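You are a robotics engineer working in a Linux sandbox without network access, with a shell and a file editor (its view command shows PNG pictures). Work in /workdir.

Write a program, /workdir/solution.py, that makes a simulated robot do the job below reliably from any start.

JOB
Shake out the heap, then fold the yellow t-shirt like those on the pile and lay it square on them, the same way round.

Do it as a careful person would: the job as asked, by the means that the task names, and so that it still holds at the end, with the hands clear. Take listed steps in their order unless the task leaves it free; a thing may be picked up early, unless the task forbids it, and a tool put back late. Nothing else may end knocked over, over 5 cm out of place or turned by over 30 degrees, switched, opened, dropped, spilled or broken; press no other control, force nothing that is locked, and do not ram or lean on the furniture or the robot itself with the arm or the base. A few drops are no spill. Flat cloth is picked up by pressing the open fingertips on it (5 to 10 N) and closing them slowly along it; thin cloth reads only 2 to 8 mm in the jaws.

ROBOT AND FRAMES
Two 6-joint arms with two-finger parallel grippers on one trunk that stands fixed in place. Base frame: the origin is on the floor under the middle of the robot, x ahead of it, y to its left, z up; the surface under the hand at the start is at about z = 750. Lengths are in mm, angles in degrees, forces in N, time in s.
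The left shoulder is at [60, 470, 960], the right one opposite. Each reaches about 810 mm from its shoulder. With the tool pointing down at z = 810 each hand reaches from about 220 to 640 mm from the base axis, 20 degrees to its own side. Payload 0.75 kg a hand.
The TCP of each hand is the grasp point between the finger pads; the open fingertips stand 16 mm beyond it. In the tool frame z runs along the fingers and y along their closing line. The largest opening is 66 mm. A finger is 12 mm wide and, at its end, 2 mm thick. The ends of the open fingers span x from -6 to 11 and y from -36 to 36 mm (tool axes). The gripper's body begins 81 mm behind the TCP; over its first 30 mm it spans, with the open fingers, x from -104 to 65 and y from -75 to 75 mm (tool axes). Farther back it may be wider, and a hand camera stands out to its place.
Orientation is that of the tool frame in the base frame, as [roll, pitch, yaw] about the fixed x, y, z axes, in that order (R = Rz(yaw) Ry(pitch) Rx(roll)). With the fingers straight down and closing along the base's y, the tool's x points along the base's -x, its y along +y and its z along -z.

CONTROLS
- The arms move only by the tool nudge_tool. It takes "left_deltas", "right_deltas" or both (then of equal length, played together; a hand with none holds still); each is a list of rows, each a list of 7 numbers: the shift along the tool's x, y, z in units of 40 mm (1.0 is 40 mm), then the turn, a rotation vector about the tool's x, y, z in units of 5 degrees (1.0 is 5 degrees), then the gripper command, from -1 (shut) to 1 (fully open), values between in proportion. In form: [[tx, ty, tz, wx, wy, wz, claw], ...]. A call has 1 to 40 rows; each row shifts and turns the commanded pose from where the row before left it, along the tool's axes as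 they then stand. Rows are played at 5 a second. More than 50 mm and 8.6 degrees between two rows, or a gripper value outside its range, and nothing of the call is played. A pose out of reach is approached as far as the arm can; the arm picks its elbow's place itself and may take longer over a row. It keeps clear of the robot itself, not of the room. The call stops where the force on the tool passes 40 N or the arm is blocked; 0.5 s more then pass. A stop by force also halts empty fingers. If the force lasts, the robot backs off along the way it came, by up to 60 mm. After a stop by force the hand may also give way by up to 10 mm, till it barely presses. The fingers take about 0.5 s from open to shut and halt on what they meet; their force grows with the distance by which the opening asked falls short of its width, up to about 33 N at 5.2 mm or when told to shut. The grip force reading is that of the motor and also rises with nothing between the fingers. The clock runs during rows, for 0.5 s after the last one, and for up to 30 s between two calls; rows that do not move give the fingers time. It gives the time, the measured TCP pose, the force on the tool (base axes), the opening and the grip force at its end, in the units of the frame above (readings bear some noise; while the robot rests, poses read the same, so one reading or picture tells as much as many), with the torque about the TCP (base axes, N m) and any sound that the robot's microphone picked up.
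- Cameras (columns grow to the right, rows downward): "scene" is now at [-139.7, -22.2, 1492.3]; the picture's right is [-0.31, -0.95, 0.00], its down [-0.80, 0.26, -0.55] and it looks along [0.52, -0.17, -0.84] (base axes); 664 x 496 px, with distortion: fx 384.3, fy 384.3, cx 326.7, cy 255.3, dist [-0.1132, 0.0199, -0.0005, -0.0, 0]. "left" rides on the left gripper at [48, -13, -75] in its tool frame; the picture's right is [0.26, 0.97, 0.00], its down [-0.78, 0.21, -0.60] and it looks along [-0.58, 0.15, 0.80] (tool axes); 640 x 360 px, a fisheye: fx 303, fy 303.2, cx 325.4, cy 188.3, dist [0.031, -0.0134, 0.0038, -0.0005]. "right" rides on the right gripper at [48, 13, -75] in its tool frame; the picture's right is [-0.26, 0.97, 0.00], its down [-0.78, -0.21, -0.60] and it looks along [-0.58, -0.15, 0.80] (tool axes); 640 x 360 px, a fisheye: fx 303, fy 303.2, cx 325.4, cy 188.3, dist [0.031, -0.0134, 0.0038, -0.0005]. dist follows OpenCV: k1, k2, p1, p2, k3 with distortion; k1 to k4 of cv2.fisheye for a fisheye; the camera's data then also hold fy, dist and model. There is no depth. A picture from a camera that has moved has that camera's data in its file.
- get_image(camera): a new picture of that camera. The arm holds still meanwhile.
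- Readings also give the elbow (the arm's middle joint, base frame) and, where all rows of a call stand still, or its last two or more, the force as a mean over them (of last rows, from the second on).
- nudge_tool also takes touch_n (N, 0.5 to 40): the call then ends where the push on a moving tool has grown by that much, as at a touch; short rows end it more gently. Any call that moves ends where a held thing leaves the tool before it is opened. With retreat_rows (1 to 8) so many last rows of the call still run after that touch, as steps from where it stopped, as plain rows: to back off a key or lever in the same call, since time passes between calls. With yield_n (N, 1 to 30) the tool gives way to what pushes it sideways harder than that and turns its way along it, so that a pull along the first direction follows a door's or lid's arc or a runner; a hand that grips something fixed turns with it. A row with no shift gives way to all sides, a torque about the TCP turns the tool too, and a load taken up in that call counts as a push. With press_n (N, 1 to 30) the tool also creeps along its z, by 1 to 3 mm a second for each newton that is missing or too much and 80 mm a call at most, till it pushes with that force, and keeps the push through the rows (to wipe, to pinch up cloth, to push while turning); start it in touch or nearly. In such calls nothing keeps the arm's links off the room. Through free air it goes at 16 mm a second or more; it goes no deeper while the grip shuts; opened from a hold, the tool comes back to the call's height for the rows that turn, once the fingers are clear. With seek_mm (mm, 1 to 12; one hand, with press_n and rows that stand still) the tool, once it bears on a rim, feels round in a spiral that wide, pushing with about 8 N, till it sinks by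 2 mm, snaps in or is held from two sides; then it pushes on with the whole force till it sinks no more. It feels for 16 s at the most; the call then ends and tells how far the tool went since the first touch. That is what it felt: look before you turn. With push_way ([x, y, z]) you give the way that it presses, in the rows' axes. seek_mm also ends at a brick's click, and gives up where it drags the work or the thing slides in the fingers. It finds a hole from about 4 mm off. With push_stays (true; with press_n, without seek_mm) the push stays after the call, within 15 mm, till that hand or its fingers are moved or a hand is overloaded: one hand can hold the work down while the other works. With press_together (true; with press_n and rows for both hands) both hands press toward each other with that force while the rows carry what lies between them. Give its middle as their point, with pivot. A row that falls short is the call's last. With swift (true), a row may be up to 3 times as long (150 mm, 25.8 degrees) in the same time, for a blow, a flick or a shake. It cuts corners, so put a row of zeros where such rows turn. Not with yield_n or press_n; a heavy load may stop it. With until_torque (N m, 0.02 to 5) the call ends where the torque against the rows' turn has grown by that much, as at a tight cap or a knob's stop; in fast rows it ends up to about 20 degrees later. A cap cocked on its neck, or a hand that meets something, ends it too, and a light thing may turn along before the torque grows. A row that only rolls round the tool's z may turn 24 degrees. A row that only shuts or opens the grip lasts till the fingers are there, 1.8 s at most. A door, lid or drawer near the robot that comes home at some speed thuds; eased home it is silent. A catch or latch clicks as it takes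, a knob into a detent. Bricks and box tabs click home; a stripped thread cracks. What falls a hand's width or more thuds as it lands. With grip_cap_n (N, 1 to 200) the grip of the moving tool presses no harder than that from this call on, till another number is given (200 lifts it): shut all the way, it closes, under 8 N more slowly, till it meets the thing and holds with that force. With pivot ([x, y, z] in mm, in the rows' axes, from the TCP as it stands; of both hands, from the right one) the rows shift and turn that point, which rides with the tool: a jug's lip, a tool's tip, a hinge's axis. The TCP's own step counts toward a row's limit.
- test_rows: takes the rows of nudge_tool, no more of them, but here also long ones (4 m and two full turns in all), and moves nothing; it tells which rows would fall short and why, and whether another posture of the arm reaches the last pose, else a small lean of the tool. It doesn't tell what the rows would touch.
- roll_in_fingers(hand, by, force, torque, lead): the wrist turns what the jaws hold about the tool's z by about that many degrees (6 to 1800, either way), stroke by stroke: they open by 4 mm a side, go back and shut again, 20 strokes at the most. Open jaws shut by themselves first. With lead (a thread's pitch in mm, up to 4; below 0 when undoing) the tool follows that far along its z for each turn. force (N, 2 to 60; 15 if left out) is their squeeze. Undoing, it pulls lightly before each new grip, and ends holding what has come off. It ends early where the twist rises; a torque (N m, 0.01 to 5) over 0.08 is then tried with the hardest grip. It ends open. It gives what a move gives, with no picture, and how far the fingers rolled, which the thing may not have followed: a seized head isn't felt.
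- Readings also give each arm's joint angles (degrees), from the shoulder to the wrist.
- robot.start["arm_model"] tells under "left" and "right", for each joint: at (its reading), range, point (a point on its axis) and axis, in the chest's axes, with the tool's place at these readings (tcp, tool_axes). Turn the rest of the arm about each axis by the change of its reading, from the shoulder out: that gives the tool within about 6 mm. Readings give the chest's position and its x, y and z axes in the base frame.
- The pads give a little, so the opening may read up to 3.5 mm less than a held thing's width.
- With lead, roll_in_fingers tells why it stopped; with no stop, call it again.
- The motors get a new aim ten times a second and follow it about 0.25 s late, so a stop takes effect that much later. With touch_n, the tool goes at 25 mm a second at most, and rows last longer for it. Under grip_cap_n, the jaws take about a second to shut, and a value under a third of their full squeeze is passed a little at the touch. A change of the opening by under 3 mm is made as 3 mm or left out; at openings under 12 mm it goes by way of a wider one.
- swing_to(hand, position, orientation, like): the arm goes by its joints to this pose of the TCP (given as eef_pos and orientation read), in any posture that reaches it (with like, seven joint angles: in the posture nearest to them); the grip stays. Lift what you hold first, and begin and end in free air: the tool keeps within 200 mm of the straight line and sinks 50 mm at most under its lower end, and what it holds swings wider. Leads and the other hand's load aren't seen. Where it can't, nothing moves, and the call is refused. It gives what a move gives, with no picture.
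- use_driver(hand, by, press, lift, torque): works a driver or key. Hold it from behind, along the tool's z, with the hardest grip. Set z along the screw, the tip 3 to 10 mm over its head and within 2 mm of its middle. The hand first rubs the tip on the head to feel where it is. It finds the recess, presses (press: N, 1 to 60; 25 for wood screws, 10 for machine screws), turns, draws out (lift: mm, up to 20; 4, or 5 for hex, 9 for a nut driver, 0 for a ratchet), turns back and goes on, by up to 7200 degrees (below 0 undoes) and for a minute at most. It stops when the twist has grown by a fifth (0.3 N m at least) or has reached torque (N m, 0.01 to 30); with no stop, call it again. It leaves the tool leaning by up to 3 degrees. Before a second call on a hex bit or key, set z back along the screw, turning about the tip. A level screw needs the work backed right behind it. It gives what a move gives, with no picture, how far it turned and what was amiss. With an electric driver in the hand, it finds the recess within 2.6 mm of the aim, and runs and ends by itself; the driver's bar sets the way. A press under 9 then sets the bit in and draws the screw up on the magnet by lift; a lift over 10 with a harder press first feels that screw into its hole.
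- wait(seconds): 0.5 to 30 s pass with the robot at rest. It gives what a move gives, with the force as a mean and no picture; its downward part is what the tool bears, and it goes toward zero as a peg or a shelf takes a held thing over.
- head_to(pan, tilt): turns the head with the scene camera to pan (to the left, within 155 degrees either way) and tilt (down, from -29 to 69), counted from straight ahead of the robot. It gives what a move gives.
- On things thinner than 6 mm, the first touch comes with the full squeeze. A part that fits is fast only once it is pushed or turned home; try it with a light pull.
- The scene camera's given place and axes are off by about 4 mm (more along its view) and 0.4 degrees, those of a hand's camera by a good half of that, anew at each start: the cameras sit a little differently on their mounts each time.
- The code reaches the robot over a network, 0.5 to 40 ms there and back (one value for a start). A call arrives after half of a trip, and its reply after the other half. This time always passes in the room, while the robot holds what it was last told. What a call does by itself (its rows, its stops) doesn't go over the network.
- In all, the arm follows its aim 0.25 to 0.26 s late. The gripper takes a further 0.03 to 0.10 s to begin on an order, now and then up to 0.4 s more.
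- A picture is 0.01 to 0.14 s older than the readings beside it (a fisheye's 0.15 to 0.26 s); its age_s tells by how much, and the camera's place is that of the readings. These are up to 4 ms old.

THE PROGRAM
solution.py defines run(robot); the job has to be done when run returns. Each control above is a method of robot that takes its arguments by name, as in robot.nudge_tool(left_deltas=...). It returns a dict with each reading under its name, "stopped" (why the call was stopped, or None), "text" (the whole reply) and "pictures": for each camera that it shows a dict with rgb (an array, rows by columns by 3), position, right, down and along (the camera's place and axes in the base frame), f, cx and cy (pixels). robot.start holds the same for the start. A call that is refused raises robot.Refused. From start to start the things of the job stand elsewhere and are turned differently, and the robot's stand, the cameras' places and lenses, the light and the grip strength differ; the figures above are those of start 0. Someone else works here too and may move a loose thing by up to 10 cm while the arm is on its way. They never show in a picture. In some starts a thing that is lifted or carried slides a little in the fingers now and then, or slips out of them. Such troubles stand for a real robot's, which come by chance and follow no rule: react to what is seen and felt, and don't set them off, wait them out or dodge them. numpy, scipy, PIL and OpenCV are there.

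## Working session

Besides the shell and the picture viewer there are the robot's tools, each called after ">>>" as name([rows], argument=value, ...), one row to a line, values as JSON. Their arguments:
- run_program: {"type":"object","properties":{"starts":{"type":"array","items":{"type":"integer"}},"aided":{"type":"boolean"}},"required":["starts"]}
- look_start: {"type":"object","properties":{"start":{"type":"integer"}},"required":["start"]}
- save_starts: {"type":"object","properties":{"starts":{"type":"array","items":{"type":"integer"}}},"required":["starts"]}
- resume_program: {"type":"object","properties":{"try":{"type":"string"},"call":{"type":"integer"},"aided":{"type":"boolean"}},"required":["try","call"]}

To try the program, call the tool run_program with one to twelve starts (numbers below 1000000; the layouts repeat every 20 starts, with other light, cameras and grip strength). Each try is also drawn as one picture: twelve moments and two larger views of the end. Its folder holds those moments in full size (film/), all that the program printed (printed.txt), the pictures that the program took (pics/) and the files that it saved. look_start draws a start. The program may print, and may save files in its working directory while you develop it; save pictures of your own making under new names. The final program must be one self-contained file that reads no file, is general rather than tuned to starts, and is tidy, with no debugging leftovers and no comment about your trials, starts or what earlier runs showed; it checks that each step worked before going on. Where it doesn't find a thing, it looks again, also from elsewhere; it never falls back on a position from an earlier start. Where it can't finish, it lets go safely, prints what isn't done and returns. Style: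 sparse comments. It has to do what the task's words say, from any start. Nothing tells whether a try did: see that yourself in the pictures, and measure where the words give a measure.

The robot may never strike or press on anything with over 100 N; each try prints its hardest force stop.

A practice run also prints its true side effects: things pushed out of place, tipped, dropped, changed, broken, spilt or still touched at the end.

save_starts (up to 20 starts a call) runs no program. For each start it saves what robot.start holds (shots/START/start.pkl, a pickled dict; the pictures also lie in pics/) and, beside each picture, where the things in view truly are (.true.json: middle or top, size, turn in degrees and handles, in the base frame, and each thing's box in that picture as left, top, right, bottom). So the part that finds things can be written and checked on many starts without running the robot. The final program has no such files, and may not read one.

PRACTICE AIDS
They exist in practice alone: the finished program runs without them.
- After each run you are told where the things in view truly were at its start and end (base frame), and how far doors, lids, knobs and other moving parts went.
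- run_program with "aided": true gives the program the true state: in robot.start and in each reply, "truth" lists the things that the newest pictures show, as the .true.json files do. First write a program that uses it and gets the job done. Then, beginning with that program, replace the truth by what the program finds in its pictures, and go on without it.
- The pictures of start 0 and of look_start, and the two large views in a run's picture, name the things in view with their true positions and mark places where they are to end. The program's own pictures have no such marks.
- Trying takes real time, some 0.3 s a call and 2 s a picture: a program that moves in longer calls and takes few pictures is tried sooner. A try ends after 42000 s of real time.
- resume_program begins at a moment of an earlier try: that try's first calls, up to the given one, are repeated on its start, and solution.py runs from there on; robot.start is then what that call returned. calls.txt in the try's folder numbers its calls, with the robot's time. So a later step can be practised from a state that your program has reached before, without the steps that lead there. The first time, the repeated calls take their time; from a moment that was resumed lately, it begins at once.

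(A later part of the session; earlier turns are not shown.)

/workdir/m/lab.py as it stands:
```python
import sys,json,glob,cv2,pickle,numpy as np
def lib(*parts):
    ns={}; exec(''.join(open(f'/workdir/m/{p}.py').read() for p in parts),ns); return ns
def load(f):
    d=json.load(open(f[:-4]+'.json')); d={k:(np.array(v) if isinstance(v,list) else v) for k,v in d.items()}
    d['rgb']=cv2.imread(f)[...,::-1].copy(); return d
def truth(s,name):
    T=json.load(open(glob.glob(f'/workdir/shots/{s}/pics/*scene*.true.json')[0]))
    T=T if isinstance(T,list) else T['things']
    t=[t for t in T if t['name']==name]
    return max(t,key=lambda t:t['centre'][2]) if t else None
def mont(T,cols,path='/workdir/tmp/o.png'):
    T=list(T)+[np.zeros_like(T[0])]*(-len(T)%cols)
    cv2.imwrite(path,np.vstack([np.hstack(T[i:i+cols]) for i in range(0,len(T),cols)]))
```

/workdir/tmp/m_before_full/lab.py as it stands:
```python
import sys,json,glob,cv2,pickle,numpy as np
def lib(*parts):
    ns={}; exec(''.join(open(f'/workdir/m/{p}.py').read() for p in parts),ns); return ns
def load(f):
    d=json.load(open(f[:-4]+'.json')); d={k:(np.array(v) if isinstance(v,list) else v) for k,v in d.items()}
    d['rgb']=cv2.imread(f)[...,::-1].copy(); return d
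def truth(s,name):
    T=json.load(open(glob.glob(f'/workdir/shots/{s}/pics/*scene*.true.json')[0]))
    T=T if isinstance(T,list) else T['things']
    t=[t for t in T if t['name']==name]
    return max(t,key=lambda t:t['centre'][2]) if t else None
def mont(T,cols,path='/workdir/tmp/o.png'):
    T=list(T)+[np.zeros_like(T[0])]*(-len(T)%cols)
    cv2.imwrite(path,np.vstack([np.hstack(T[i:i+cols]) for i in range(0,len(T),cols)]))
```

```bash
cd /workdir && cat m/b_vis.py m/b2_board.py m/c_push.py
```

```text
# ---------------------------------------------------------------- seeing

RES = 2.0
XS, YS = np.arange(1000, 150, -RES), np.arange(800, -800, -RES)


def project(pic, points):
    d = np.asarray(points, float) - pic['position']
    x, y, z = d @ pic['right'], d @ pic['down'], d @ pic['along']
    k = np.asarray(pic['dist'], float)
    if pic.get('model') == 'fisheye':
        r = np.hypot(x, y) + 1e-9
        t = np.arctan2(r, z)
        s = t * (1 + k[0] * t**2 + k[1] * t**4 + k[2] * t**6 + k[3] * t**8) / r
        u, v = x * s, y * s
    else:
        x, y = x / np.maximum(z, 1e-3), y / np.maximum(z, 1e-3)
        r2 = x * x + y * y
        s = 1 + k[0] * r2 + k[1] * r2**2 + k[4] * r2**3
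        u = x * s + 2 * k[2] * x * y + k[3] * (r2 + 2 * x * x)
        v = y * s + k[2] * (r2 + 2 * y * y) + 2 * k[3] * x * y
    return np.stack([pic['f'] * u + pic['cx'], pic.get('fy', pic['f']) * v + pic['cy']], -1)


def sample(pic, xy, z):
    uv = project(pic, np.dstack([xy, np.broadcast_to(z, xy.shape[:2])])).astype(np.float32)
    return cv2.remap(np.ascontiguousarray(pic['rgb']), uv[..., 0], uv[..., 1], cv2.INTER_LINEAR).astype(np.float32)


def to_xy(px):
    px = np.asarray(px, float)
    return np.stack([XS[0] - RES * px[..., 1], YS[0] - RES * px[..., 0]], -1)


def to_px(xy):
    xy = np.asarray(xy, float)
    return np.stack([(YS[0] - xy[..., 1]) / RES, (XS[0] - xy[..., 0]) / RES], -1)


GRID = np.dstack(np.meshgrid(XS, YS, indexing='ij'))


def top_view(pic, z):
    """The picture laid out on the level z, in units of the table's colour."""
    im = sample(pic, GRID, z)
    (c0, r0), (c1, r1) = to_px([[750, 350], [250, -350]]).astype(int)
    table = im[r0:r1:3, c0:c1:3].reshape(-1, 3)
    return im / np.median(table[table[:, 2] >= np.percentile(table[:, 2], 60)], 0)


def table_mask(pic):
    light = cv2.morphologyEx((top_view(pic, TABLE)[..., 0] > .6).astype(np.uint8), cv2.MORPH_OPEN, np.ones((9, 9)))
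    top = max(cv2.findContours(light, cv2.RETR_EXTERNAL, cv2.CHAIN_APPROX_SIMPLE)[0], key=cv2.contourArea)
    return cv2.fillConvexPoly(0 * light, cv2.convexHull(top), 1)


def yellow(im):
    r, g, b = im[..., 0] + 1e-3, im[..., 1], im[..., 2]
    m = (b < 0.68 * r) & (g > 0.70 * r) & (r > 0.2)
    return cv2.morphologyEx(m.astype(np.uint8), cv2.MORPH_OPEN, np.ones((3, 3), np.uint8))


def corners(pose, hu, hv):
    e, n = axes(pose[2])
    return np.array([pose[:2] + su * hu * e + sv * hv * n for su, sv in ((1, 1), (-1, 1), (-1, -1), (1, -1))])


def shirt_mask(pic, pile, z):
    m = yellow(top_view(pic, z))
    cam = np.asarray(pic['position'])
    hidden = [cam[:2] + (corners(pile, hu, hv) - cam[:2]) * (cam[2] - z) / (cam[2] - top)
              for top, hu, hv in ((750, 134, 124), (810, 124, 104))]
    cv2.fillConvexPoly(m, cv2.convexHull(to_px(np.vstack(hidden)).astype(np.int32)), 0)
    count, labels, stats, middles = cv2.connectedComponentsWithStats(m)
    near = [i for i in range(1, count)
            if abs(to_xy(middles[i])[1]) < 500 and to_xy(middles[i])[0] < 850 and stats[i, 4] > 1500]
    return ndi.binary_fill_holes(labels == max(near, key=lambda i: stats[i, 4], default=-1)).astype(np.uint8)


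def outline(mask):
    c = max(cv2.findContours(mask, cv2.RETR_EXTERNAL, cv2.CHAIN_APPROX_NONE)[0], key=len)[:, 0]
    return to_xy(ndi.gaussian_filter1d(c.astype(float), 1.5, axis=0, mode='wrap'))


def edge_points(scene, mask, thick, eye):
    """The cloth's silhouette as another camera at eye would see it, with outward normals."""
    C = outline(mask)[::3]
    t = np.roll(C, -2, 0) - np.roll(C, 2, 0)
    N = np.stack([t[:, 1], -t[:, 0]], -1) / (np.linalg.norm(t, axis=1, keepdims=True) + 1e-9)
    N *= np.sign(((C - C.mean(0)) * N).sum())

    def height(cam):
        away = C - cam[:2]
        return TABLE + 2 + (thick - 2) * np.clip(.3 + (N * away).sum(1) / np.linalg.norm(away, axis=1), 0, 1)
    cam = np.asarray(scene['position'])
    C = cam[:2] + (C - cam[:2]) * ((cam[2] - height(cam)) / (cam[2] - TABLE - thick / 2))[:, None]
    shown = C[:, 0] > 228
    return np.column_stack([C, height(np.asarray(eye))])[shown], np.column_stack([N, 0 * N[:, 0]])[shown]


def cloth_or_ground(pic, spread=1.):
    """1 where a hand's camera shows cloth, -1 where it shows the table, 0 on the fingers."""
    im = cv2.GaussianBlur(pic['rgb'], (0, 0), 1).astype(np.float32) + 1e-3
    light = im[..., 0] / np.percentile(im[..., 0], 85)
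    pale, warm = im[..., 2] / im[..., 0], (im[..., 1] > .66 * im[..., 0]) & (light > 0.15)
    cloth = warm & (pale < min(.6, np.median(np.r_[pale[warm & (pale < .6)], .6]) + spread))
    above_fingers = np.arange(len(im))[:, None] < 95
    return cloth.astype(np.float32) - (~cloth & ((light > 0.35) | above_fingers & (light > 0.05)))


def find_tip(pic, guess, way, z):
    """The cloth's outermost point along way near guess, in a hand's picture, or None."""
    d = np.dstack(np.meshgrid(*[np.arange(-55., 56)] * 2))
    cloth = ndi.binary_opening(sample(dict(pic, rgb=cloth_or_ground(pic, .16)), guess + d, z) > .5, np.ones((7, 7)))
    edge = d[cloth & ~ndi.binary_erosion(cloth) & (np.linalg.norm(d, axis=-1) < 42)]
    if len(edge) < 15:
        return None
    merit = edge @ way - (edge ** 2).sum(1) / 60
    return guess + edge[merit > merit.max() - 1.5].mean(0)


def hand_offset(pic, tip, P, N):
    """How far the fingertips truly are from where they are read: fits the hand camera's pose to the cloth's edge."""
    side = cloth_or_ground(pic)
    x, prior = np.zeros(6), np.array([7, 7, 3, 3, 3, 3.])

    def seen(y, Q):
        return project(pic, tip + (Q - tip - y[:3]) @ rot(y[3:], 1))
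    for reach in (44, 30, 20, 12, 8, 6):
        uv = seen(x, P)
        normal = (seen(x, P + np.cross([0, 0, 1], N)) - uv)[:, ::-1] * [1, -1]
        normal *= (np.sign((normal * (seen(x, P + N) - uv)).sum(1)) / (np.linalg.norm(normal, axis=1) + 1e-9))[:, None]
        line = (uv[:, None] + np.arange(-reach - 4, reach + 5)[:, None] * normal[:, None]).astype(np.float32)
        profile = cv2.remap(side, line[..., 0], line[..., 1], cv2.INTER_LINEAR)
        edge = ndi.correlate1d(profile, np.array([1, 1, 1, 1, 0, -1, -1, -1, -1]) / 8, axis=1)[:, 4:-4]
        k = np.argmax(edge - 0.2 * abs(np.arange(-reach, reach + 1)) / reach, 1)
        good = edge[np.arange(len(k)), k] > 0.7
        if good.sum() < 15:
            return None
        target = (uv + (k - reach)[:, None] * normal)[good]
        sigma, soft = 750 / np.linalg.norm(P[good] - pic['position'], axis=1) + 0.5, max(1, reach / 8)

        def residual(y):
            r = ((seen(y, P[good]) - target) * normal[good]).sum(1) / sigma
            return np.r_[0.35 * np.sign(r) * soft * np.sqrt(np.log1p((r / soft) ** 2)), y / prior]
        x = least_squares(residual, x, max_nfev=8).x
    return x


def far_ends(C):
    """The two points of an outline that lie farthest apart, each with the way it points."""
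    apart = np.linalg.norm(C[:, None] - C, axis=-1)
    right, left = sorted(C[list(np.unravel_index(apart.argmax(), apart.shape))], key=lambda p: p[1])
    a = heading(left - right)
    near = C[np.linalg.norm(C - left, axis=1) < 50]
    return {'left': (near[(near @ dirv(a - 50)).argmax()], dirv(a - 50), -9 * dirv(a - 10)),
            'right': (right, -dirv(a), 9 * dirv(a))}


def third_corner(C):
    """The point that lies farthest from the line between the far ends, and the end that is farther from it."""
    ends = [p for p, _, _ in far_ends(C).values()]
    corner = C[abs(local(C, ends[0], heading(ends[1] - ends[0]))[1]).argmax()]
    both = sorted((corner, max(ends, key=lambda p: np.linalg.norm(p - corner))), key=lambda p: -p[1])
    ways = [dirv(heading(p - C[np.linalg.norm(C - p, axis=1) < 60].mean(0))) for p in both]
    return {h: (p, way, -12 * way) for h, p, way in zip(HANDS, both, ways)}


def find_hem(C, depth=120):
    """How well the outline shows a hem, a straight edge of the body's width with square corners, and its heading."""
    def cover(t, off, low, high):
        best, i = np.zeros(12), (t - low) / (high - low) * 12
        on = (i >= 0) & (i < 12)
        np.maximum.at(best, i[on].astype(int), np.exp(-(off[on] / 9) ** 2))
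        return best.mean()
    found = [(0, 0)]
    for a in range(-180, 180, 3):
        u, v = local(C, 0, a)
        top = np.percentile(u, 93)
        band = v[(u > top - depth) & (u < top - 25)]
        if len(band) < 20 or np.ptp(band) < 250:
            continue
        mid = (band.max() + band.min()) / 2
        left, right = np.median(band[band > mid]), np.median(band[band < mid])
        edge = u[(u > top - 30) & (v < left - 20) & (v > right + 20)]
        if 250 < left - right < 360 and len(edge) >= 20:
            hem = np.median(edge)
            sides = cover(u, v - left, hem - depth, hem - 15) * cover(u, v - right, hem - depth, hem - 15)
            found.append(((cover(v, u - hem, right + 15, left - 15) ** 2 * sides) ** .25, a))
    return max(found)


def end_corners(C, a, apart=45):
    u = C @ dirv(a)
    edge = C[u > np.percentile(u, 93) - 60]
    ways = sorted((dirv(a + apart), dirv(a - apart)), key=lambda way: -way[1])
    return {h: (edge[(edge @ way).argmax()], way, -13 * way) for h, way in zip(HANDS, ways)}


def hem_corners(C, a, face_up):
    """The hem's corners, each for the hand that will lay the shirt on its front, or None if the arms would cross."""
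    corners = end_corners(C, a)
    left, right = corners.values()
    if (wrap(heading(left[1]) - a) < 0) == face_up:
        return corners
    if abs(wrap(a, 180)) > 62:
        return {'left': right, 'right': left}
    return None if face_up else corners


def side_points(C, origin, a):
    """The hem's right corner and a point of the same side below the sleeve."""
    u, v = local(C, origin, a)
    side = C[(v < 0) & (abs(u + 235) < 10)].mean(0)
    return {'left': (side, dirv(a - 90), 22 * dirv(a + 90)), 'right': end_corners(C, a)['right']}


def sleeve_tips(C, origin, a):
    upper = C[local(C, origin, a)[0] < -250]
    ways = {h: dirv(a + SIDE[h] * 120) for h in HANDS}
    return {h: (upper[(upper @ way).argmax()], way, -12 * way) for h, way in ways.items()}


def strip_frame(C, a=0, depth=(30, 380)):
    """The middle of the hem and the heading from the collar to the hem, from the two side edges."""
    for _ in range(3):
        e, n = axes(a)
        u, v = C @ e, C @ n
        hem = np.percentile(u, 95)
        band = (u < hem - depth[0]) & (u > max(hem - depth[1], u.min() + 50))
        mid = (v[band].max() + v[band].min()) / 2
        sides = [np.polyfit(u[on] - hem, v[on], 1) for on in (band & (v > mid), band & (v < mid))]
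        origin = hem * e + (sides[0][1] + sides[1][1]) / 2 * n
        a += np.degrees(np.arctan((sides[0][0] + sides[1][0]) / 2))
    return origin, a


def collar(C, origin, a):
    u, v = local(C, origin, a)
    near = v[u < u.min() + 16]
    return origin + (u.min() + 8) * dirv(a) + (near.max() + near.min()) / 2 * dirv(a + 90)


def packet_frame(C, a):
    """The collar of a folded shirt and the heading from there to the middle of the fold."""
    a += wrap(cv2.minAreaRect(C.astype(np.float32))[2] - a, 90)
    neck = collar(C, C.mean(0), a)
    u, v = local(C, neck, a)
    near_fold = v[abs(u - u.max() + 45) < 15]
    return neck, a + heading([u.max() - 45, np.percentile(near_fold, [15, 85]).mean()])


def local(C, origin, a):
    e, n = axes(a)
    return (C - origin) @ e, (C - origin) @ n


def half_width(u, v, at):
    return np.percentile(np.r_[0, v[(abs(u - at) < 10) & (v > 0)]], 80)


def motif(pic, z, middle, radius):
    """The points of the white print near middle."""
    im = top_view(pic, z)
    cloth = yellow(im)
    inside = ndi.binary_fill_holes(cloth) & (cloth == 0) & (im[..., 2] > .8 * im[..., 0])
    return GRID[inside & (np.linalg.norm(GRID - middle, axis=-1) < radius)]


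BOARD = np.array([130., 120.])


def lookup(im, xy):
    px = to_px(xy)
    return ndi.map_coordinates(im, [px[..., 1], px[..., 0]], order=1)


def ring(inset, count=24):
    t, (hu, hv) = np.linspace(-1, 1, count), BOARD - inset
    return np.concatenate([np.column_stack(np.broadcast_arrays(u * hu, v * hv))
                           for u, v in ((t, 1), (t, -1), (1, t), (-1, t))])


def placed(poses, points):
    return poses[..., None, :2] + turned(points, poses[..., None, 2])


def around(pose, shifts, turns):
    return pose + np.stack(np.meshgrid(shifts, shifts, turns), -1).reshape(-1, 3)


def find_board(pic, last=None):
    """Middle and collar heading of the pile's board, a slate face in a light rim, or None."""
    im = top_view(pic, TABLE + 12)
    r, g, b = im[..., 0], im[..., 1], im[..., 2]
    slate = (r > .2) & (r < .6) & (b > .93 * r) & (g > np.where(r > .3, .97, 1.04) * r) & (abs(g - b) < .1 * g)
    cloth = ndi.binary_fill_holes(yellow(im)).astype(np.float32)
    band = cv2.blur((slate & (GRID[..., 0] > 215)) * cv2.dilate(cloth, np.ones((31, 31), np.uint8)), (5, 5))
    bare = cv2.blur((b > .6) * (1 - cloth), (5, 5))
    seeds = GRID[::5, ::5][((cv2.blur(cloth, (90, 90)) > .4) & (cv2.blur(band, (130, 130)) > .012))[::5, ::5]]
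    poses = np.array([(*p, a) for p in seeds for a in range(0, 90, 6)]).reshape(-1, 3)
    score = (lookup(band - bare, placed(poses, ring(15, 12))) - lookup(band, placed(poses, ring(-5, 12)))).mean(-1)
    top = top_view(pic, PILE_TOP - 6)
    while len(poses) and score.max() > 0:
        pose = poses[score.argmax()].copy()
        score[np.linalg.norm(poses[:, :2] - pose[:2], axis=1) < 60] = 0
        white = GRID[(top[..., 2] > .8 * top[..., 0]) & (np.linalg.norm(GRID - pose[:2], axis=-1) < 85)]
        if last is None and len(white) < 200:
            continue
        far_end = heading(pose[:2] - white.mean(0)) if last is None else last[2]
        pose[2] = wrap(far_end + wrap(pose[2] - far_end, 90))
        for step in (3, 1):
            near = around(pose, step * np.arange(-5., 6), step * np.arange(-2, 2.1, .5))
            face = placed(near, ring(10))
            rise = (lookup(r, placed(near, ring(2.5))) - lookup(r, face)).clip(-.1, .35)
            rim = (lookup(band, face) * (rise + .1)).mean(-1)
            pose = near[rim.argmax()]
        if rim.max() > .08:
            return pose
    return None


# ---------------------------------------------------------------- sliding the board

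RIM = np.array([(x, y) for x in (-1, -.5, 0, .5, 1) for y in (-1, -.5, 0, .5, 1) if max(abs(x), abs(y)) == 1]) * BOARD
FINGERS = np.array([(-24., -36), (-24, 0), (-24, 36)])
FIRST, SPACING = np.array([300., -555, -52.5]), np.array([15, 15, 7.5])
POSES = FIRST + SPACING * np.moveaxis(np.indices((19, 29, 15)), 0, -1)
HOPELESS = 30.
HEM = np.array([632., 5])
FLAT_SHIRT = np.array([(10, 165), (-270, 165), (-290, 205), (-430, 205),
                       (-430, -205), (-290, -205), (-270, -165), (10, -165)])
PACKET = np.array([(-110, 95), (-370, 95), (-370, -95), (-110, -95)])


def compose(p, d):
    return np.concatenate([placed(p, d[..., None, :2])[..., 0, :], p[..., 2:] + d[..., 2:]], -1)


def stroke_table():
    """Contact points with their edge's normal, and the board's motion every 10 mm, in the board's frame."""
    contacts, motions = [], []
    for edge in range(4):
        e, n = axes(90 * edge)
        for along in np.linspace(-80, 80, 9):
            a = np.degrees(-along / 20000) * 10 * np.arange(28)
            contacts.append([*(along * n - BOARD[edge % 2] * e), 90 * edge])
            motions.append(np.column_stack([np.cumsum([[0, 0], *turned(10 * e, (a[1:] + a[:-1]) / 2)], 0), a]))
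    return np.array(contacts)[:, None], np.array(motions)


CONTACTS, MOTIONS = stroke_table()


def clearance(mask):
    d = ndi.distance_transform_edt(mask == 0) * RES if mask.any() else np.full(mask.shape, 999.)

    def at(xy):
        c = np.round(to_px(xy)).astype(int)
        return d[c[..., 1].clip(0, d.shape[0] - 1), c[..., 0].clip(0, d.shape[1] - 1)]
    return at


def clearance_of(polygon):
    return clearance(cv2.fillPoly(np.zeros(GRID.shape[:2], np.uint8), [to_px(polygon).astype(np.int32)], 1))


def can_push(K, pitch):
    w = K[..., :2] - turned(np.array([WRIST * np.sin(np.radians(pitch)), 0]), K[..., 2]) - SHOULDER['right'][:2]
    z = TABLE + WRIST * np.cos(np.radians(pitch)) - SHOULDER['right'][2]
    d, ahead = np.sqrt((w ** 2).sum(-1) + z * z), np.cos(np.radians(K[..., 2]))
    return (d > 208) & (d < 574) & (K[..., 0] - (24 + 2.6 * pitch) * ahead > 256 - 20 * abs(ahead))


def off_radial(K):
    return abs(wrap(K[..., 2] - heading(np.moveaxis(K[..., :2] - SHOULDER['right'][:2], -1, 0))))


def read(values, Q):
    index = ((Q - FIRST) / SPACING).reshape(-1, 3).T
    return ndi.map_coordinates(values, index, order=1, cval=HOPELESS).reshape(Q.shape[:-1])


def stretch_of_left(Q):
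    """How far the left hand has to reach to lay the shirt on a board."""
    return distance('left', placed(Q, np.array([[140., 70], [-20, 70]]))).max(-1)


def astray(Q, home):
    """1 where a board would no longer count as in its place."""
    return np.maximum(np.linalg.norm(Q[..., :2] - home[:2], axis=-1) / 50, abs(Q[..., 2] - home[2]) / 30)


class Slider:
    """Plans the right hand's strokes that take the board aside, then within reach of both hands, then back home."""

    def __init__(self, table, home):
        self.home, self.on_table = home, clearance(1 - table)
        self.off_flat, self.off_packet = clearance_of(HEM + FLAT_SHIRT), clearance_of(HEM + PACKET)
        rim = placed(POSES, RIM)
        self.margin = np.minimum(15 + self.on_table(rim) - clearance(table)(rim), rim[..., 0] - 200).min(-1)
        Q, _, cost = self.strokes(POSES.reshape(-1, 3), 2)
        possible = np.nonzero(cost < np.inf)
        start, end, cost = possible[0], Q[possible], cost[possible]
        self.values = {}
        for goal in (Slider.back, Slider.near, Slider.aside):
            best = self.values[goal] = np.minimum(goal(self, POSES), HOPELESS)
            for _ in range(4):
                np.minimum.at(best.reshape(-1), start, cost + read(ndi.gaussian_filter(best, .4), end))

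    def back(self, Q):
        return (astray(Q, self.home) / .62) ** 4

    def near(self, Q):
        on_packet = np.maximum(12 - self.off_packet(placed(Q, RIM)).min(-1), 0)
        return read(self.values[Slider.back], Q) + (np.maximum(stretch_of_left(Q) - 765, 0) / 22) ** 2 + on_packet

    def aside(self, Q):
        return read(self.values[Slider.near], Q) + np.maximum(5 - self.off_flat(placed(Q, RIM)), 0).sum(-1)

    def strokes(self, poses, every):
        """The board's and the hand's poses along every stroke, and what it costs to go that far."""
        Q = compose(poses[..., None, None, :], MOTIONS[:, ::every])
        K = compose(Q, CONTACTS)
        margin = read(self.margin, Q)
        ok = (margin >= np.minimum(margin[..., :1], 0)) & (self.on_table(placed(K[..., :1, :], FINGERS)).min(-1) > 4)
        leaning, upright = (np.logical_and.accumulate(ok & can_push(K, pitch), -1) for pitch in (14, 0))
        # Pushed straight away from the shoulder, the fingertips dive and jam on the table.
        off = np.minimum.accumulate(off_radial(K) + np.minimum(np.arange(K.shape[-2]) * every, 8), -1)
        cost = np.where(leaning, 1, 1.5) + np.maximum(80 - off, 0) / 5
        return Q, K, np.where((leaning | upright) & (off > 73), cost, np.inf)

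    def plan(self, pose, goal, off_cloth, failed):
        """The hand's poses along the best stroke that begins unlike the failed ones, or None if staying is as good."""
        Q, K, cost = self.strokes(pose, 1)
        room = off_cloth(placed(Q, RIM)).min(-1)
        free = (room >= min(room[0, 0], 10)) & (off_cloth(placed(K[:, :1], FINGERS)).min(-1) > 14)
        for k in failed:
            free &= np.linalg.norm(K[:, :1, :2] - k[:2], axis=-1) > 30
        cost += read(ndi.gaussian_filter(self.values[goal], .4), Q)
        cost = np.where(np.logical_and.accumulate(free, 1), cost, np.inf)[:, 2:]
        i, j = np.unravel_index(cost.argmin(), cost.shape)
        return K[i, :j + 3] if cost[i, j] < min(goal(self, pose), HOPELESS) else None


def stroke(arms, K, h='right'):
    """Pushes the board's edge with both fingertips along the poses K."""
    pitch = 14 if can_push(K, 14).all() else 0
    flip, way = rot([0, 0, 1], 180 * (off_radial(K[0]) > 95)), dirv(K[-1, 2])

    def at(k, back, z):
        pose = v3(k[:2] - back * dirv(k[2]), z), tool(k[2], pitch) @ flip, 66
        return {h: fit(h, *pose)} if z > 850 else {h: pose, 'step': 46 if z > 770 else 25}
    arms.move(at(K[0], 24, 900), at(K[0], 24, 790), {}, at(K[0], 24, 753), touching=True)
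    if arms.pose(h)[0][2] < 761:
        z = 753 + np.clip(.4 * (arms.state[h + '_contact_force'][2] - 4), 0, 4) * (off_radial(K[0]) < 85)
        back = 3 + np.clip((off_radial(K[-1]) - 110) / 5, 0, 8)
        arms.move(at(K[0], 24, z), *[at(k, back, z) for k in [*K[:-1:2], K[-1]]], {}, touching=True)
        behind = np.clip(-arms.lag(h)[:2] @ way, 0, 20)
        if behind > 4:
            arms.move(at(K[-1], back - behind, z), touching=True)
    arms.move({h: by(v3(-22 * way, 8))}, {h: by(v3(-10 * way, 170))})
    arms.park()
```

```bash
cd /workdir && python3 m/stages.py 042; cat m/stages.py; cat m/res.py; cat m/tail.py
```

```text
042_start200
  look<fold_half<twice.s       [-23  13 773]    [-13  -8 763]    [-357  -53  768] [-323   50  759] [-423    5  752] top 786.0
  look<fold_half<twice.s       [-20   8 911]    [-39 -22 921]    [-281  -62  769] [-247   46  760] [-347   -2  752] top 937.0
  look<fold_half<twice.s       [-310   30  771] [-292  -78  762] [-282  -61  760] [-249   46  758] [-348   -3  752] top 813.0
  look<fold_half<twice.s       [-326   28  766] [-305  -80  760] [-294  -61  758] [-264   47  758] [-360   -6  752] top 800.0
  look<packet_is_neat<fold_and [-324   29  769] [-305  -80  763] [-294  -61  759] [-264   47  759] [-360   -5  752] top 795.0
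  look<turn_onto_pile<twice.s  [-324   29  769] [-305  -80  763] [-294  -61  759] [-264   47  759] [-360   -5  752] top 795.0
  turn_onto_pile<twice<fold_an [111  58 876]    [138 -62 886]    [130 -34 900]    [138  55 938]    [158   6 836]    top 1058.0
  turn_onto_pile<twice<fold_an [117  50 813]    [133 -66 833]    [128 -36 846]    [141  50 875]    [161  -9 779]    top 999.0
  turn_onto_pile<twice<fold_an [115  58 790]    [125 -62 780]    [125 -31 792]    [120  57 834]    [152   5 752]    top 941.0
  turn_onto_pile<twice<fold_an [106  63 805]    [112 -69 807]    [108 -34 812]    [ 68  54 835]    [133   5 770]    top 884.0
  turn_onto_pile<twice<fold_an [ 74  66 815]    [ 75 -70 824]    [ 68 -33 822]    [ 23  55 834]    [116   4 800]    top 857.0
  survey<check_pile.s          [ 77  66 812]    [ 77 -70 822]    [ 70 -32 821]    [ 28  55 836]    [118   4 797]    top 848.0
  inspect.s                    [-189 -381  812] [-220 -514  822] [-219 -476  821] [-239 -381  836] [-163 -452  797] top 848.0
042_start201
  look<fold_half<twice.s       [ -6  19 767]    [-22 -32 778]    [-357  -56  762] [-338   46  760] [-427    0  752] top 785.0
  look<fold_half<twice.s       [-18  27 920]    [-27 -30 906]    [-281  -60  762] [-262   46  760] [-352   -2  752] top 935.0
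  look<fold_half<twice.s       [-336   31  771] [-308  -57  760] [-283  -60  758] [-262   46  760] [-352   -2  752] top 811.0
  look<fold_half<twice.s       [-348   26  758] [-320  -55  759] [-295  -60  759] [-272   46  760] [-363   -1  752] top 812.0
  look<packet_is_neat<fold_and [-348   29  760] [-320  -55  759] [-294  -60  759] [-272   46  760] [-363   -1  752] top 811.0
  look<turn_onto_pile<twice.s  [-348   29  760] [-320  -55  759] [-294  -60  759] [-272   46  760] [-363   -1  752] top 811.0
  turn_onto_pile<twice<fold_an [136  48 862]    [130 -58 874]    [140 -48 903]    [147  47 940]    [154   7 841]    top 1054.0
  turn_onto_pile<twice<fold_an [129  58 804]    [129 -54 810]    [136 -43 840]    [141  51 882]    [148  16 781]    top 996.0
  turn_onto_pile<twice<fold_an [124  54 763]    [121 -72 785]    [126 -57 808]    [123  44 824]    [154 -10 751]    top 943.0
  turn_onto_pile<twice<fold_an [121  69 787]    [113 -72 811]    [ 94 -55 826]    [ 67  48 828]    [131  -2 779]    top 886.0
  turn_onto_pile<twice<fold_an [ 96  75 807]    [ 80 -67 815]    [ 56 -52 829]    [ 26  50 827]    [112   4 803]    top 857.0
  survey<check_pile.s          [ 98  75 807]    [ 81 -67 814]    [ 59 -52 828]    [ 28  51 828]    [115   4 802]    top 845.0
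  inspect.s                    [-161 -278  807] [-119 -415  814] [-146 -411  828] [-215 -328  828] [-118 -336  802] top 845.0
042_start202
  look<fold_half<twice.s       [-11  12 778]    [-17   6 762]    [-358  -68  771] [-327   91  768] [-429   -5  752] top 788.0
  look<fold_half<twice.s       [ -8  16 910]    [-19 -21 914]    [-271  -64  771] [-237   93  768] [-340   -3  752] top 941.0
  look<fold_half<twice.s       [-316   17  777] [-274  -57  762] [-275  -68  758] [-240   93  765] [-340   -3  752] top 809.0
  look<fold_half<twice.s       [-339   20  755] [-289  -57  763] [-290  -67  758] [-252   94  765] [-352   -2  752] top 800.0
  look<packet_is_neat<fold_and [-339   22  755] [-288  -57  764] [-289  -67  759] [-250   94  764] [-352   -2  752] top 800.0
  look<turn_onto_pile<twice.s  [-339   22  755] [-288  -57  764] [-289  -67  759] [-250   94  764] [-352   -2  752] top 800.0
  turn_onto_pile<twice<fold_an [125  49 856]    [135 -59 904]    [142 -64 905]    [140  83 939]    [160 -11 840]    top 1051.0
  turn_onto_pile<twice<fold_an [121  44 794]    [128 -63 837]    [135 -60 841]    [130  80 873]    [149 -23 781]    top 996.0
  turn_onto_pile<twice<fold_an [115  54 764]    [108 -69 795]    [130 -59 787]    [128  84 836]    [148 -16 752]    top 933.0
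  turn_onto_pile<twice<fold_an [126  66 794]    [ 97 -74 805]    [105 -55 812]    [ 59  85 831]    [133 -12 777]    top 877.0
  turn_onto_pile<twice<fold_an [106  60 816]    [ 62 -78 822]    [ 65 -62 826]    [ 29  82 824]    [112 -25 804]    top 849.0
  survey<check_pile.s          [102  61 814]    [ 65 -76 821]    [ 66 -60 824]    [ 24  82 824]    [115 -22 803]    top 843.0
  inspect.s                    [-138 -321  814] [-210 -443  821] [-205 -428  824] [-207 -280  824] [-148 -404  803] top 843.0
042_start203
  look<fold_half<twice.s       [-15  10 769]    [ -9 -14 772]    [-349  -50  763] [-323   51  757] [-426    2  753] top 795.0
  look<fold_half<twice.s       [-17  24 925]    [-25 -35 929]    [-266  -54  762] [-242   66  758] [-346   -4  752] top 943.0
  look<fold_half<twice.s       [-313   43  765] [-297  -64  765] [-269  -53  760] [-242   65  757] [-346   -4  752] top 812.0
  look<fold_half<twice.s       [-324   43  758] [-304  -63  760] [-277  -51  759] [-251   68  757] [-352   -7  752] top 803.0
  look<packet_is_neat<fold_and [-323   42  763] [-304  -64  761] [-276  -52  760] [-250   68  757] [-352   -7  752] top 793.0
  look<turn_onto_pile<twice.s  [-323   42  763] [-304  -64  761] [-276  -52  760] [-250   68  757] [-352   -7  752] top 793.0
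  turn_onto_pile<twice<fold_an [127  39 879]    [135 -64 887]    [135 -38 914]    [164  79 912]    [168  -4 847]    top 1063.0
  turn_onto_pile<twice<fold_an [123  39 817]    [128 -70 831]    [130 -42 857]    [161  75 848]    [166 -17 789]    top 1005.0
  turn_onto_pile<twice<fold_an [124  39 776]    [122 -80 780]    [130 -37 796]    [158  78 811]    [167  -7 752]    top 946.0
  turn_onto_pile<twice<fold_an [120  40 796]    [107 -79 798]    [110 -38 820]    [112  69 839]    [146 -17 774]    top 887.0
  turn_onto_pile<twice<fold_an [ 89  37 805]    [ 82 -91 811]    [ 68 -41 828]    [ 68  68 846]    [119 -27 796]    top 859.0
  survey<check_pile.s          [ 90  38 805]    [ 81 -91 811]    [ 69 -40 827]    [ 70  69 846]    [120 -28 794]    top 848.0
  inspect.s                    [-170 -384  805] [-118 -501  811] [-152 -462  827] [-201 -364  846] [-113 -428  794] top 848.0
042_start204
  look<fold_half<twice.s       [ -6  12 773]    [ -7 -10 767]    [-345  -50  766] [-333   92  762] [-418   -7  752] top 783.0
  look<fold_half<twice.s       [  0  16 904]    [ -9 -41 913]    [-266  -46  766] [-253   95  761] [-340   -2  752] top 938.0
  look<fold_half<twice.s       [-316   24  767] [-305  -64  764] [-271  -47  762] [-259   92  758] [-340   -2  752] top 805.0
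  look<fold_half<twice.s       [-327   26  765] [-309  -66  761] [-276  -46  762] [-269   93  755] [-346   -5  752] top 799.0
  look<packet_is_neat<fold_and [-326   28  762] [-309  -67  762] [-276  -47  762] [-268   93  755] [-346   -5  752] top 795.0
  look<turn_onto_pile<twice.s  [-326   28  762] [-309  -67  762] [-276  -47  762] [-268   93  755] [-346   -5  752] top 795.0
  turn_onto_pile<twice<fold_an [102  43 879]    [119 -77 882]    [131 -31 907]    [142  68 921]    [159  -1 846]    top 1060.0
  turn_onto_pile<twice<fold_an [106  51 815]    [120 -73 816]    [134 -26 842]    [143  76 858]    [157   0 781]    top 997.0
  turn_onto_pile<twice<fold_an [103  44 805]    [111 -77 786]    [125 -29 806]    [131  75 825]    [149  -5 753]    top 951.0
  turn_onto_pile<twice<fold_an [ 97  52 808]    [103 -77 798]    [ 95 -26 813]    [ 76  81 835]    [145   4 787]    top 890.0
  turn_onto_pile<twice<fold_an [ 72  66 815]    [ 81 -70 806]    [ 65 -14 813]    [ 35  93 831]    [120  12 805]    top 861.0
  survey<check_pile.s          [ 72  66 814]    [ 82 -69 806]    [ 65 -14 812]    [ 36  93 831]    [119  13 804]    top 843.0
  inspect.s                    [-143 -268  814] [ -74 -385  806] [-114 -342  812] [-188 -260  831] [ -77 -295  804] top 843.0
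042_start205
  look<fold_half<twice.s       [-19  18 768]    [-34 -17 765]    [-339  -53  777] [-353   65  764] [-438   17  762] top 795.0
  look<fold_half<twice.s       [-19  36 902]    [-62 -23 913]    [-270  -70  778] [-273   62  764] [-364   10  752] top 925.0
  look<fold_half<twice.s       [-307   30  787] [-312  -73  774] [-287  -76  765] [-278   62  761] [-363    7  752] top 807.0
  look<fold_half<twice.s       [-329   31  782] [-327  -74  769] [-298  -74  762] [-291   65  760] [-374    4  752] top 805.0
  look<packet_is_neat<fold_and [-328   28  783] [-324  -75  774] [-296  -74  762] [-290   64  761] [-374    4  752] top 806.0
  look<turn_onto_pile<twice.s  [-328   28  783] [-324  -75  774] [-296  -74  762] [-290   64  761] [-374    4  752] top 806.0
  turn_onto_pile<twice<fold_an [108  30 859]    [130 -64 893]    [135 -56 923]    [127  56 914]    [153  -6 830]    top 1051.0
  turn_onto_pile<twice<fold_an [117  34 800]    [129 -63 835]    [131 -54 865]    [131  58 856]    [153  -6 773]    top 994.0
  turn_onto_pile<twice<fold_an [115  40 786]    [125 -61 771]    [121 -45 814]    [119  57 817]    [151  -6 752]    top 933.0
  turn_onto_pile<twice<fold_an [115  47 800]    [117 -64 798]    [ 78 -44 825]    [ 81  64 828]    [135  -2 775]    top 880.0
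  turn_onto_pile<twice<fold_an [ 79  41 806]    [ 85 -61 808]    [ 38 -43 827]    [ 39  64 832]    [115   2 800]    top 851.0
  survey<check_pile.s          [ 80  45 805]    [ 85 -60 808]    [ 42 -42 826]    [ 40  68 832]    [117   7 796]    top 851.0
  inspect.s                    [-198 -274  805] [-190 -379  808] [-234 -362  826] [-239 -252  832] [-160 -311  796] top 851.0
042_start206
  look<fold_half<twice.s       [-20  12 770]    [-18 -13 767]    [-352  -66  768] [-326   71  763] [-428    6  752] top 786.0
  look<fold_half<twice.s       [-20  20 903]    [-30 -29 921]    [-275  -71  768] [-249   69  763] [-352    1  752] top 944.0
  look<fold_half<twice.s       [-328   30  773] [-311  -55  771] [-277  -72  762] [-258   71  763] [-354   -3  752] top 811.0
  look<fold_half<twice.s       [-345   29  770] [-321  -60  762] [-282  -72  759] [-275   74  761] [-363   -8  752] top 800.0
  look<packet_is_neat<fold_and [-343   29  771] [-320  -61  762] [-282  -72  760] [-275   73  761] [-363   -8  752] top 799.0
  look<turn_onto_pile<twice.s  [-343   29  771] [-320  -61  762] [-282  -72  760] [-275   73  761] [-363   -8  752] top 799.0
  turn_onto_pile<twice<fold_an [102  36 882]    [122 -59 884]    [131 -66 920]    [129  59 952]    [134  -1 846]    top 1065.0
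  turn_onto_pile<twice<fold_an [107  43 817]    [119 -54 821]    [129 -64 857]    [129  62 888]    [137   3 782]    top 1002.0
  turn_onto_pile<twice<fold_an [109  38 806]    [116 -55 799]    [121 -70 816]    [ 97  55 853]    [144  -1 752]    top 955.0
  turn_onto_pile<twice<fold_an [ 95  43 809]    [ 98 -51 808]    [ 83 -65 821]    [ 39  59 831]    [126   7 773]    top 896.0
  turn_onto_pile<twice<fold_an [ 54  53 811]    [ 64 -43 823]    [ 45 -59 828]    [-11  61 826]    [106  16 805]    top 865.0
  survey<check_pile.s          [ 56  53 811]    [ 64 -42 822]    [ 48 -58 828]    [ -9  63 828]    [107  18 805]    top 843.0
  inspect.s                    [-112 -250  811] [-122 -346  822] [-141 -357  828] [-173 -227  828] [ -69 -295  805] top 843.0
042_start207
  look<fold_half<twice.s       [ -8  24 767]    [-19 -13 771]    [-370  -52  767] [-363   59  770] [-434    2  752] top 791.0
  look<fold_half<twice.s       [-15  38 945]    [-39 -30 918]    [-280  -41  767] [-279   71  770] [-348   10  752] top 957.0
  look<fold_half<twice.s       [-331   42  780] [-303  -69  766] [-282  -42  767] [-282   69  766] [-348   11  752] top 811.0
  look<fold_half<twice.s       [-351   41  765] [-322  -66  762] [-297  -42  766] [-288   65  759] [-355   16  752] top 808.0
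  look<packet_is_neat<fold_and [-347   41  755] [-319  -67  764] [-295  -41  767] [-288   64  760] [-355   16  752] top 793.0
  look<turn_onto_pile<twice.s  [-347   41  755] [-319  -67  764] [-295  -41  767] [-288   64  760] [-355   16  752] top 793.0
  turn_onto_pile<twice<fold_an [126  51 854]    [135 -81 879]    [132 -27 887]    [145  60 911]    [160  13 837]    top 1046.0
  turn_onto_pile<twice<fold_an [128  53 796]    [129 -81 823]    [129 -24 830]    [145  61 852]    [158  10 780]    top 989.0
  turn_onto_pile<twice<fold_an [136  56 758]    [121 -95 779]    [132 -28 783]    [138  63 810]    [173  16 752]    top 935.0
  turn_onto_pile<twice<fold_an [131  55 789]    [ 103 -105  813] [112 -31 807]    [ 89  58 827]    [134  12 777]    top 881.0
  turn_onto_pile<twice<fold_an [106  55 811]    [  65 -109  818] [ 79 -31 809]    [ 54  59 828]    [116  11 799]    top 856.0
  survey<check_pile.s          [107  57 810]    [  66 -109  816] [ 80 -30 809]    [ 56  60 829]    [117  15 797]    top 844.0
  inspect.s                    [-182 -312  810] [-155 -482  816] [-173 -403  809] [-230 -330  829] [-156 -348  797] top 844.0
042_start208
  look<fold_half<twice.s       [  1   2 770]    [  2 -53 769]    [-343  -90  762] [-345   74  767] [-410   14  760] top 787.0
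  look<fold_half<twice.s       [  1  13 879]    [-12 -51 909]    [-281 -105  761] [-283   81  768] [-353    7  752] top 924.0
  look<fold_half<twice.s       [-325   19  755] [-331  -73  766] [-281 -107  760] [-290   84  755] [-354    5  752] top 814.0
  look<fold_half<twice.s       [-328   16  758] [-326  -77  768] [-281 -107  760] [-287   85  755] [-353    5  752] top 812.0
  look<packet_is_neat<fold_and [-320   27  758] [-322  -72  766] [-278 -107  760] [-274   90  755] [-349    8  752] top 804.0
  look<turn_onto_pile<twice.s  [-320   27  758] [-322  -72  766] [-278 -107  760] [-274   90  755] [-349    8  752] top 804.0
  turn_onto_pile<twice<fold_an [ 93  23 894]    [118 -95 887]    [ 136 -107  945] [128  60 957]    [133   3 867]    top 1065.0
  turn_onto_pile<twice<fold_an [ 90  24 831]    [117 -96 825]    [ 134 -107  883] [123  60 893]    [134   0 804]    top 1003.0
  turn_onto_pile<twice<fold_an [104  22 806]    [ 97 -89 789]    [ 109 -105  836] [ 90  65 842]    [125   3 764]    top 953.0
  turn_onto_pile<twice<fold_an [ 83  40 813]    [ 92 -93 799]    [  58 -100  817] [ 30  68 826]    [124  11 794]    top 898.0
  turn_onto_pile<twice<fold_an [ 63  41 812]    [ 61 -98 807]    [  22 -101  812] [  4  66 826]    [ 94   8 805]    top 869.0
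  survey<check_pile.s          [ 63  42 810]    [ 62 -98 804]    [  27 -102  814] [  6  66 827]    [ 97   9 805]    top 859.0
  inspect.s                    [-132 -289  810] [-139 -429  804] [-174 -431  814] [-188 -263  827] [-100 -324  805] top 859.0
042_start209
  look<fold_half<twice.s       [ -1   9 766]    [ -7 -15 772]    [-353  -47  767] [-352   57  766] [-414   11  752] top 788.0
  look<fold_half<twice.s       [  0  15 915]    [-17 -34 933]    [-269  -58  767] [-265   54  766] [-332    0  752] top 951.0
  look<fold_half<twice.s       [-336   23  755] [-298  -60  763] [-271  -58  759] [-267   55  763] [-332    0  752] top 803.0
  look<packet_is_neat<fold_and [-335   24  755] [-298  -61  759] [-271  -58  759] [-266   55  764] [-332    0  752] top 792.0
  look<turn_onto_pile<twice.s  [-335   24  755] [-298  -61  759] [-271  -58  759] [-266   55  764] [-332    0  752] top 792.0
  turn_onto_pile<twice<fold_an [115  24 854]    [139 -55 878]    [139 -37 905]    [135  50 913]    [166  -5 840]    top 1058.0
  turn_onto_pile<twice<fold_an [119  25 803]    [137 -54 824]    [138 -37 851]    [133  52 859]    [162  -3 785]    top 1004.0
  turn_onto_pile<twice<fold_an [117  34 764]    [118 -48 787]    [139 -40 796]    [142  62 809]    [171 -10 752]    top 935.0
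  turn_onto_pile<twice<fold_an [119  48 790]    [114 -49 804]    [106 -28 824]    [ 82  73 826]    [132  16 783]    top 890.0
  turn_onto_pile<twice<fold_an [112  43 804]    [ 83 -58 810]    [ 74 -37 829]    [ 67  70 830]    [119   4 800]    top 856.0
  survey<check_pile.s          [113  47 802]    [ 86 -56 809]    [ 77 -35 827]    [ 66  70 828]    [121   9 798]    top 845.0
  inspect.s                    [-151 -338  802] [-195 -435  809] [-200 -413  827] [-193 -307  828] [-149 -377  798] top 845.0
042_start211
  look<fold_half<twice.s       [-14  14 772]    [-23  11 761]    [-349  -51  769] [-321   94  762] [-425    2  752] top 785.0
  look<fold_half<twice.s       [ -7  23 919]    [-22 -12 919]    [-272  -49  769] [-244   98  761] [-348    5  752] top 940.0
  look<fold_half<twice.s       [-325   42  763] [-285  -52  760] [-278  -49  759] [-247   99  763] [-349    5  752] top 811.0
  look<fold_half<twice.s       [-337   44  762] [-304  -51  759] [-295  -47  758] [-259  100  763] [-362    8  752] top 803.0
  look<packet_is_neat<fold_and [-337   47  757] [-304  -52  760] [-296  -47  759] [-259  100  762] [-363    8  752] top 794.0
  look<turn_onto_pile<twice.s  [-337   47  757] [-304  -52  760] [-296  -47  759] [-259  100  762] [-363    8  752] top 794.0
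  turn_onto_pile<twice<fold_an [118  57 872]    [130 -50 869]    [131 -30 875]    [133  93 942]    [143  13 839]    top 1056.0
  turn_onto_pile<twice<fold_an [120  61 814]    [127 -48 811]    [129 -29 816]    [129  94 884]    [151  13 780]    top 997.0
  turn_onto_pile<twice<fold_an [114  57 790]    [123 -59 775]    [133 -32 769]    [116  99 840]    [155   9 752]    top 939.0
  turn_onto_pile<twice<fold_an [108  65 810]    [115 -57 802]    [120 -25 801]    [ 38  97 824]    [128  15 781]    top 885.0
  turn_onto_pile<twice<fold_an [ 89  66 818]    [ 87 -59 811]    [ 90 -27 807]    [ 17  94 818]    [117  11 800]    top 852.0
  survey<check_pile.s          [ 75  83 817]    [ 86 -56 809]    [ 89 -24 805]    [  4 103 812]    [104  37 805]    top 839.0
  inspect.s                    [-167 -317  817] [-142 -454  809] [-142 -422  805] [-240 -304  812] [-133 -359  805] top 839.0
042_start212
  look<fold_half<twice.s       [ -7  17 771]    [-14  -3 766]    [-345  -68  772] [-320   92  758] [-419    4  752] top 788.0
  look<fold_half<twice.s       [ -5  23 871]    [-41 -16 888]    [-279  -84  772] [-256   83  758] [-353  -10  752] top 926.0
  look<fold_half<twice.s       [-325   19  765] [-306  -46  767] [-283  -85  769] [-262   85  756] [-354  -12  752] top 802.0
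  look<packet_is_neat<fold_and [-327   21  766] [-305  -47  767] [-283  -86  768] [-261   85  757] [-354  -12  752] top 800.0
  look<turn_onto_pile<twice.s  [-327   21  766] [-305  -47  767] [-283  -86  768] [-261   85  757] [-354  -12  752] top 800.0
  turn_onto_pile<twice<fold_an [110  21 872]    [133 -54 871]    [140 -73 900]    [145  73 932]    [155 -19 831]    top 1058.0
  turn_onto_pile<twice<fold_an [121  24 814]    [124 -47 813]    [133 -65 839]    [149  79 876]    [159  -8 773]    top 1000.0
  turn_onto_pile<twice<fold_an [114  39 773]    [123 -54 767]    [142 -63 782]    [128  88 829]    [153  -2 752]    top 932.0
  turn_onto_pile<twice<fold_an [114  41 799]    [118 -55 799]    [109 -66 817]    [ 59  82 830]    [131  -5 769]    top 890.0
  turn_onto_pile<twice<fold_an [ 89  45 807]    [ 87 -51 810]    [ 70 -61 822]    [ 33  94 816]    [120   2 791]    top 851.0
  survey<check_pile.s          [ 90  45 806]    [ 89 -51 809]    [ 71 -61 822]    [ 34  95 818]    [121   0 788]    top 844.0
  inspect.s                    [-184 -146  806] [-140 -231  809] [-151 -248  822] [-257 -128  818] [-135 -171  788] top 844.0
"""true hem corners / sleeve ends / neck at each scene picture after the strip, in the frame of the shirt (table) or board"""
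import sys,re; sys.path.insert(0,'/workdir/m')
from lab import *
n=lib('a_base','b_vis'); local=n['local']
A=lambda s:np.array(re.findall(r'-?\d+\.?\d*(?:e[-+]\d+)?',s),float)
for d in sorted(glob.glob(f'/workdir/runs/{sys.argv[1]}_start*')):
    L=open(d+'/log.txt').read().split('\n'); print(d.split('/')[-1])
    k=[i for i,l in enumerate(L) if l.startswith('strip')]
    if not k: continue
    s=A(L[k[-1]].split('[',2)[1]); fr=(s[:2],s[2]); b=None; seen=set()
    for i in range(k[-1]-2,len(L)):
        l=L[i]
        if l.startswith('board') and 'true [' in l: b=A(l.split('true')[1])
        if l.startswith('    T '):
            tag=L[i-1].split()[2]; a=A(l); own,neck=a[:12].reshape(4,3),a[12:15]
            if 'slide_board' in tag or 'survey' in tag and 'check' not in tag: continue
            f=(b[:2],b[2]) if b is not None and (tag.startswith('turn_onto') or 'check' in tag) else fr
            print('  %-28s'%tag[:28],' '.join(str(np.r_[local(q[:2],*f),q[2]].round().astype(int)).ljust(16) for q in [*own,neck]),'top',a[16])
"""python3 m/res.py RUN : the end state from above, in the pile's frame, with its outline and the 25 mm limit"""
import sys,re,ast; sys.path.insert(0,'/workdir/m')
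from lab import *
from scipy.optimize import minimize
n=lib('a_base','b_vis','b2_board'); globals().update({k:n[k] for k in 'sample project placed ring axes local rot v3 dirv'.split()})
A=lambda s:np.array(re.findall(r'-?\d+\.?\d*(?:e[-+]\d+)?',s),float)
def register(pic,b):
    im=cv2.GaussianBlur(pic['rgb'].astype(np.float32),(0,0),.8); r,g,bl=im[...,0]+1,im[...,1],im[...,2]
    white=np.percentile(im[...,2],80)
    tab=np.median(im[im[...,2]>=white],0); im=im/tab; r,g,bl=im[...,0]+1e-3,im[...,1],im[...,2]
    slate=((r>.17)&(r<.6)&(bl>.93*r)&(g>1.0*r)&(bl<1.12*g)).astype(np.float32); bare=(bl>.62).astype(np.float32); rim=((r>.5)&(bl<.8*r)&(bl>.55*r)).astype(np.float32)
    P=[np.column_stack([placed(b,ring(k,30)),np.full(120,762)]) for k in (11,3,-7)]
    def cam(x):
        R=rot(x[:3],1); return dict(pic,position=pic['position']+x[3:]*4,**{k:R@pic[k] for k in('right','down','along')})
    best=None
    for sig,starts in ((6,[np.array([i,j,0,0,0,0.]) for i in(-4,0,4) for j in(-4,0,4)]),(2,None),(1,None)):
        S,B,M=[cv2.GaussianBlur(m,(0,0),sig) for m in(slate,bare,rim)]
        def f(x):
            U=[project(cam(x),p)[:,::-1].T for p in P]; L=lambda m,k:n['ndi'].map_coordinates(m,U[k],order=1).mean()
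            return -(L(S,0)-L(B,0)+.5*L(M,1)-L(S,2)+.5*L(B,2))+.0008*(x**2).sum()
        best=min((minimize(f,x,method='Powell',options=dict(xtol=.05,ftol=1e-3)) for x in starts or [best.x]),key=lambda r:r.fun)
    return cam(best.x)
T=[]
for d in sorted(sum([glob.glob(f'/workdir/runs/{r}'+('' if 'start' in r else '_start*')) for r in sys.argv[1:]],[]),key=lambda d:(d.split('/')[-1][:3],int(d.split('start')[-1]))):
    L=open(d+'/log.txt').read()
    if 'END shirt board' not in L: continue
    E=[A(x) for x in re.findall(r'^END .*?(\[.*)',L,re.M)]; b=np.r_[E[-1][:2],E[-1][3]+90]; top=max(E,key=lambda e:e[2]); p=np.r_[top[:2],top[3]+90]
    pic=register(load(sorted(glob.glob(d+'/pics/*right.png'))[-1]),b)
    K=1.3; U,V=np.meshgrid(np.arange(165,-165,-1/K),np.arange(150,-150,-1/K),indexing='ij'); e,nn=axes(p[2])
    im=sample(pic,p[:2]+U[...,None]*e+V[...,None]*nn,822+(-U/115*8).clip(-8,8))[...,::-1].clip(0,255).astype(np.uint8).copy()
    px=lambda u,v:(int((150-v)*K),int((165-u)*K))
    for m,c in((0,(255,0,0)),(25,(0,0,255)),(-25,(0,0,255))): cv2.rectangle(im,px(114.5+m,94.5+m),px(-114.5-m,-94.5-m),c,1)
    t=re.findall(r'^    T (.*)',L,re.M)[-1]; a=A(t); own,neck,cor=a[:12].reshape(4,3),a[12:15],a[20:32].reshape(4,3)
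    for q,c in [(neck,(255,0,0))]+[(q,(0,0,255)) for q in own]+[(q,(0,160,0)) for q in cor]: cv2.circle(im,px(*local(q[:2],p[:2],p[2])),3,c,-1)
    print(d.split('/')[-1],'neck',np.round(local(neck[:2],p[:2],p[2])),'centre',np.round(local(a[17:19],p[:2],p[2])),'top',a[16],'pile on board',np.round(local(p[:2],b[:2],b[2])),p[2]-b[2])
    v=re.findall(r'^variant.*',L,re.M); cv2.putText(im,d.split('/')[-1]+' '+re.sub(r"[{}' ]",'',v[0].split('{')[1] if v and '{' in v[0] else ''),(5,15),0,.45,(255,0,0),1)
    T.append(im)
mont(T,4)
"""python3 m/tail.py RUN starts tag:k ... : crops of raw scene pictures round the shirt (zoomed)"""
import sys,re; sys.path.insert(0,'/workdir/m')
from seq import *
T=[]; specs=[a.split(':') for a in sys.argv[3:]]
for s in sys.argv[2].split(','):
    S=shots(sys.argv[1],s); L=open(f'/workdir/runs/{sys.argv[1]}_start{s}/log.txt').read()
    A=lambda s:np.array(re.findall(r'-?\d+\.?\d*',s),float)
    b=A(re.findall(r'^at hang .*?\] (\[.*\])',L,re.M)[-1]) if re.findall(r'^at hang .*?\] (\[.*\])',L,re.M) else np.array([355,-255,0])
    for tag,k,where in specs:
        m=[q for q in S if re.search(tag,q[1]) and q[1].endswith('.s')]; o=np.zeros((330,330,3),np.uint8)
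        if -len(m)<=int(k)<len(m):
            pic=load(m[int(k)][0]); c={'t':[430,5,760],'p':[b[0],b[1],815],'h':[b[0]+80,b[1]+20,900]}[where]; u,v=n['project'](pic,np.array(c,float)); r={'t':70,'p':62,'h':82}[where]
            o=cv2.resize(cv2.getRectSubPix(np.ascontiguousarray(pic['rgb'][...,::-1]),(2*r,2*r),(float(u),float(v))),(330,330),interpolation=cv2.INTER_CUBIC)
        cv2.putText(o,s,(4,14),0,.5,(255,0,0),2); T.append(o)
mont(T,len(specs) if len(specs)>3 else 2*len(specs))
```

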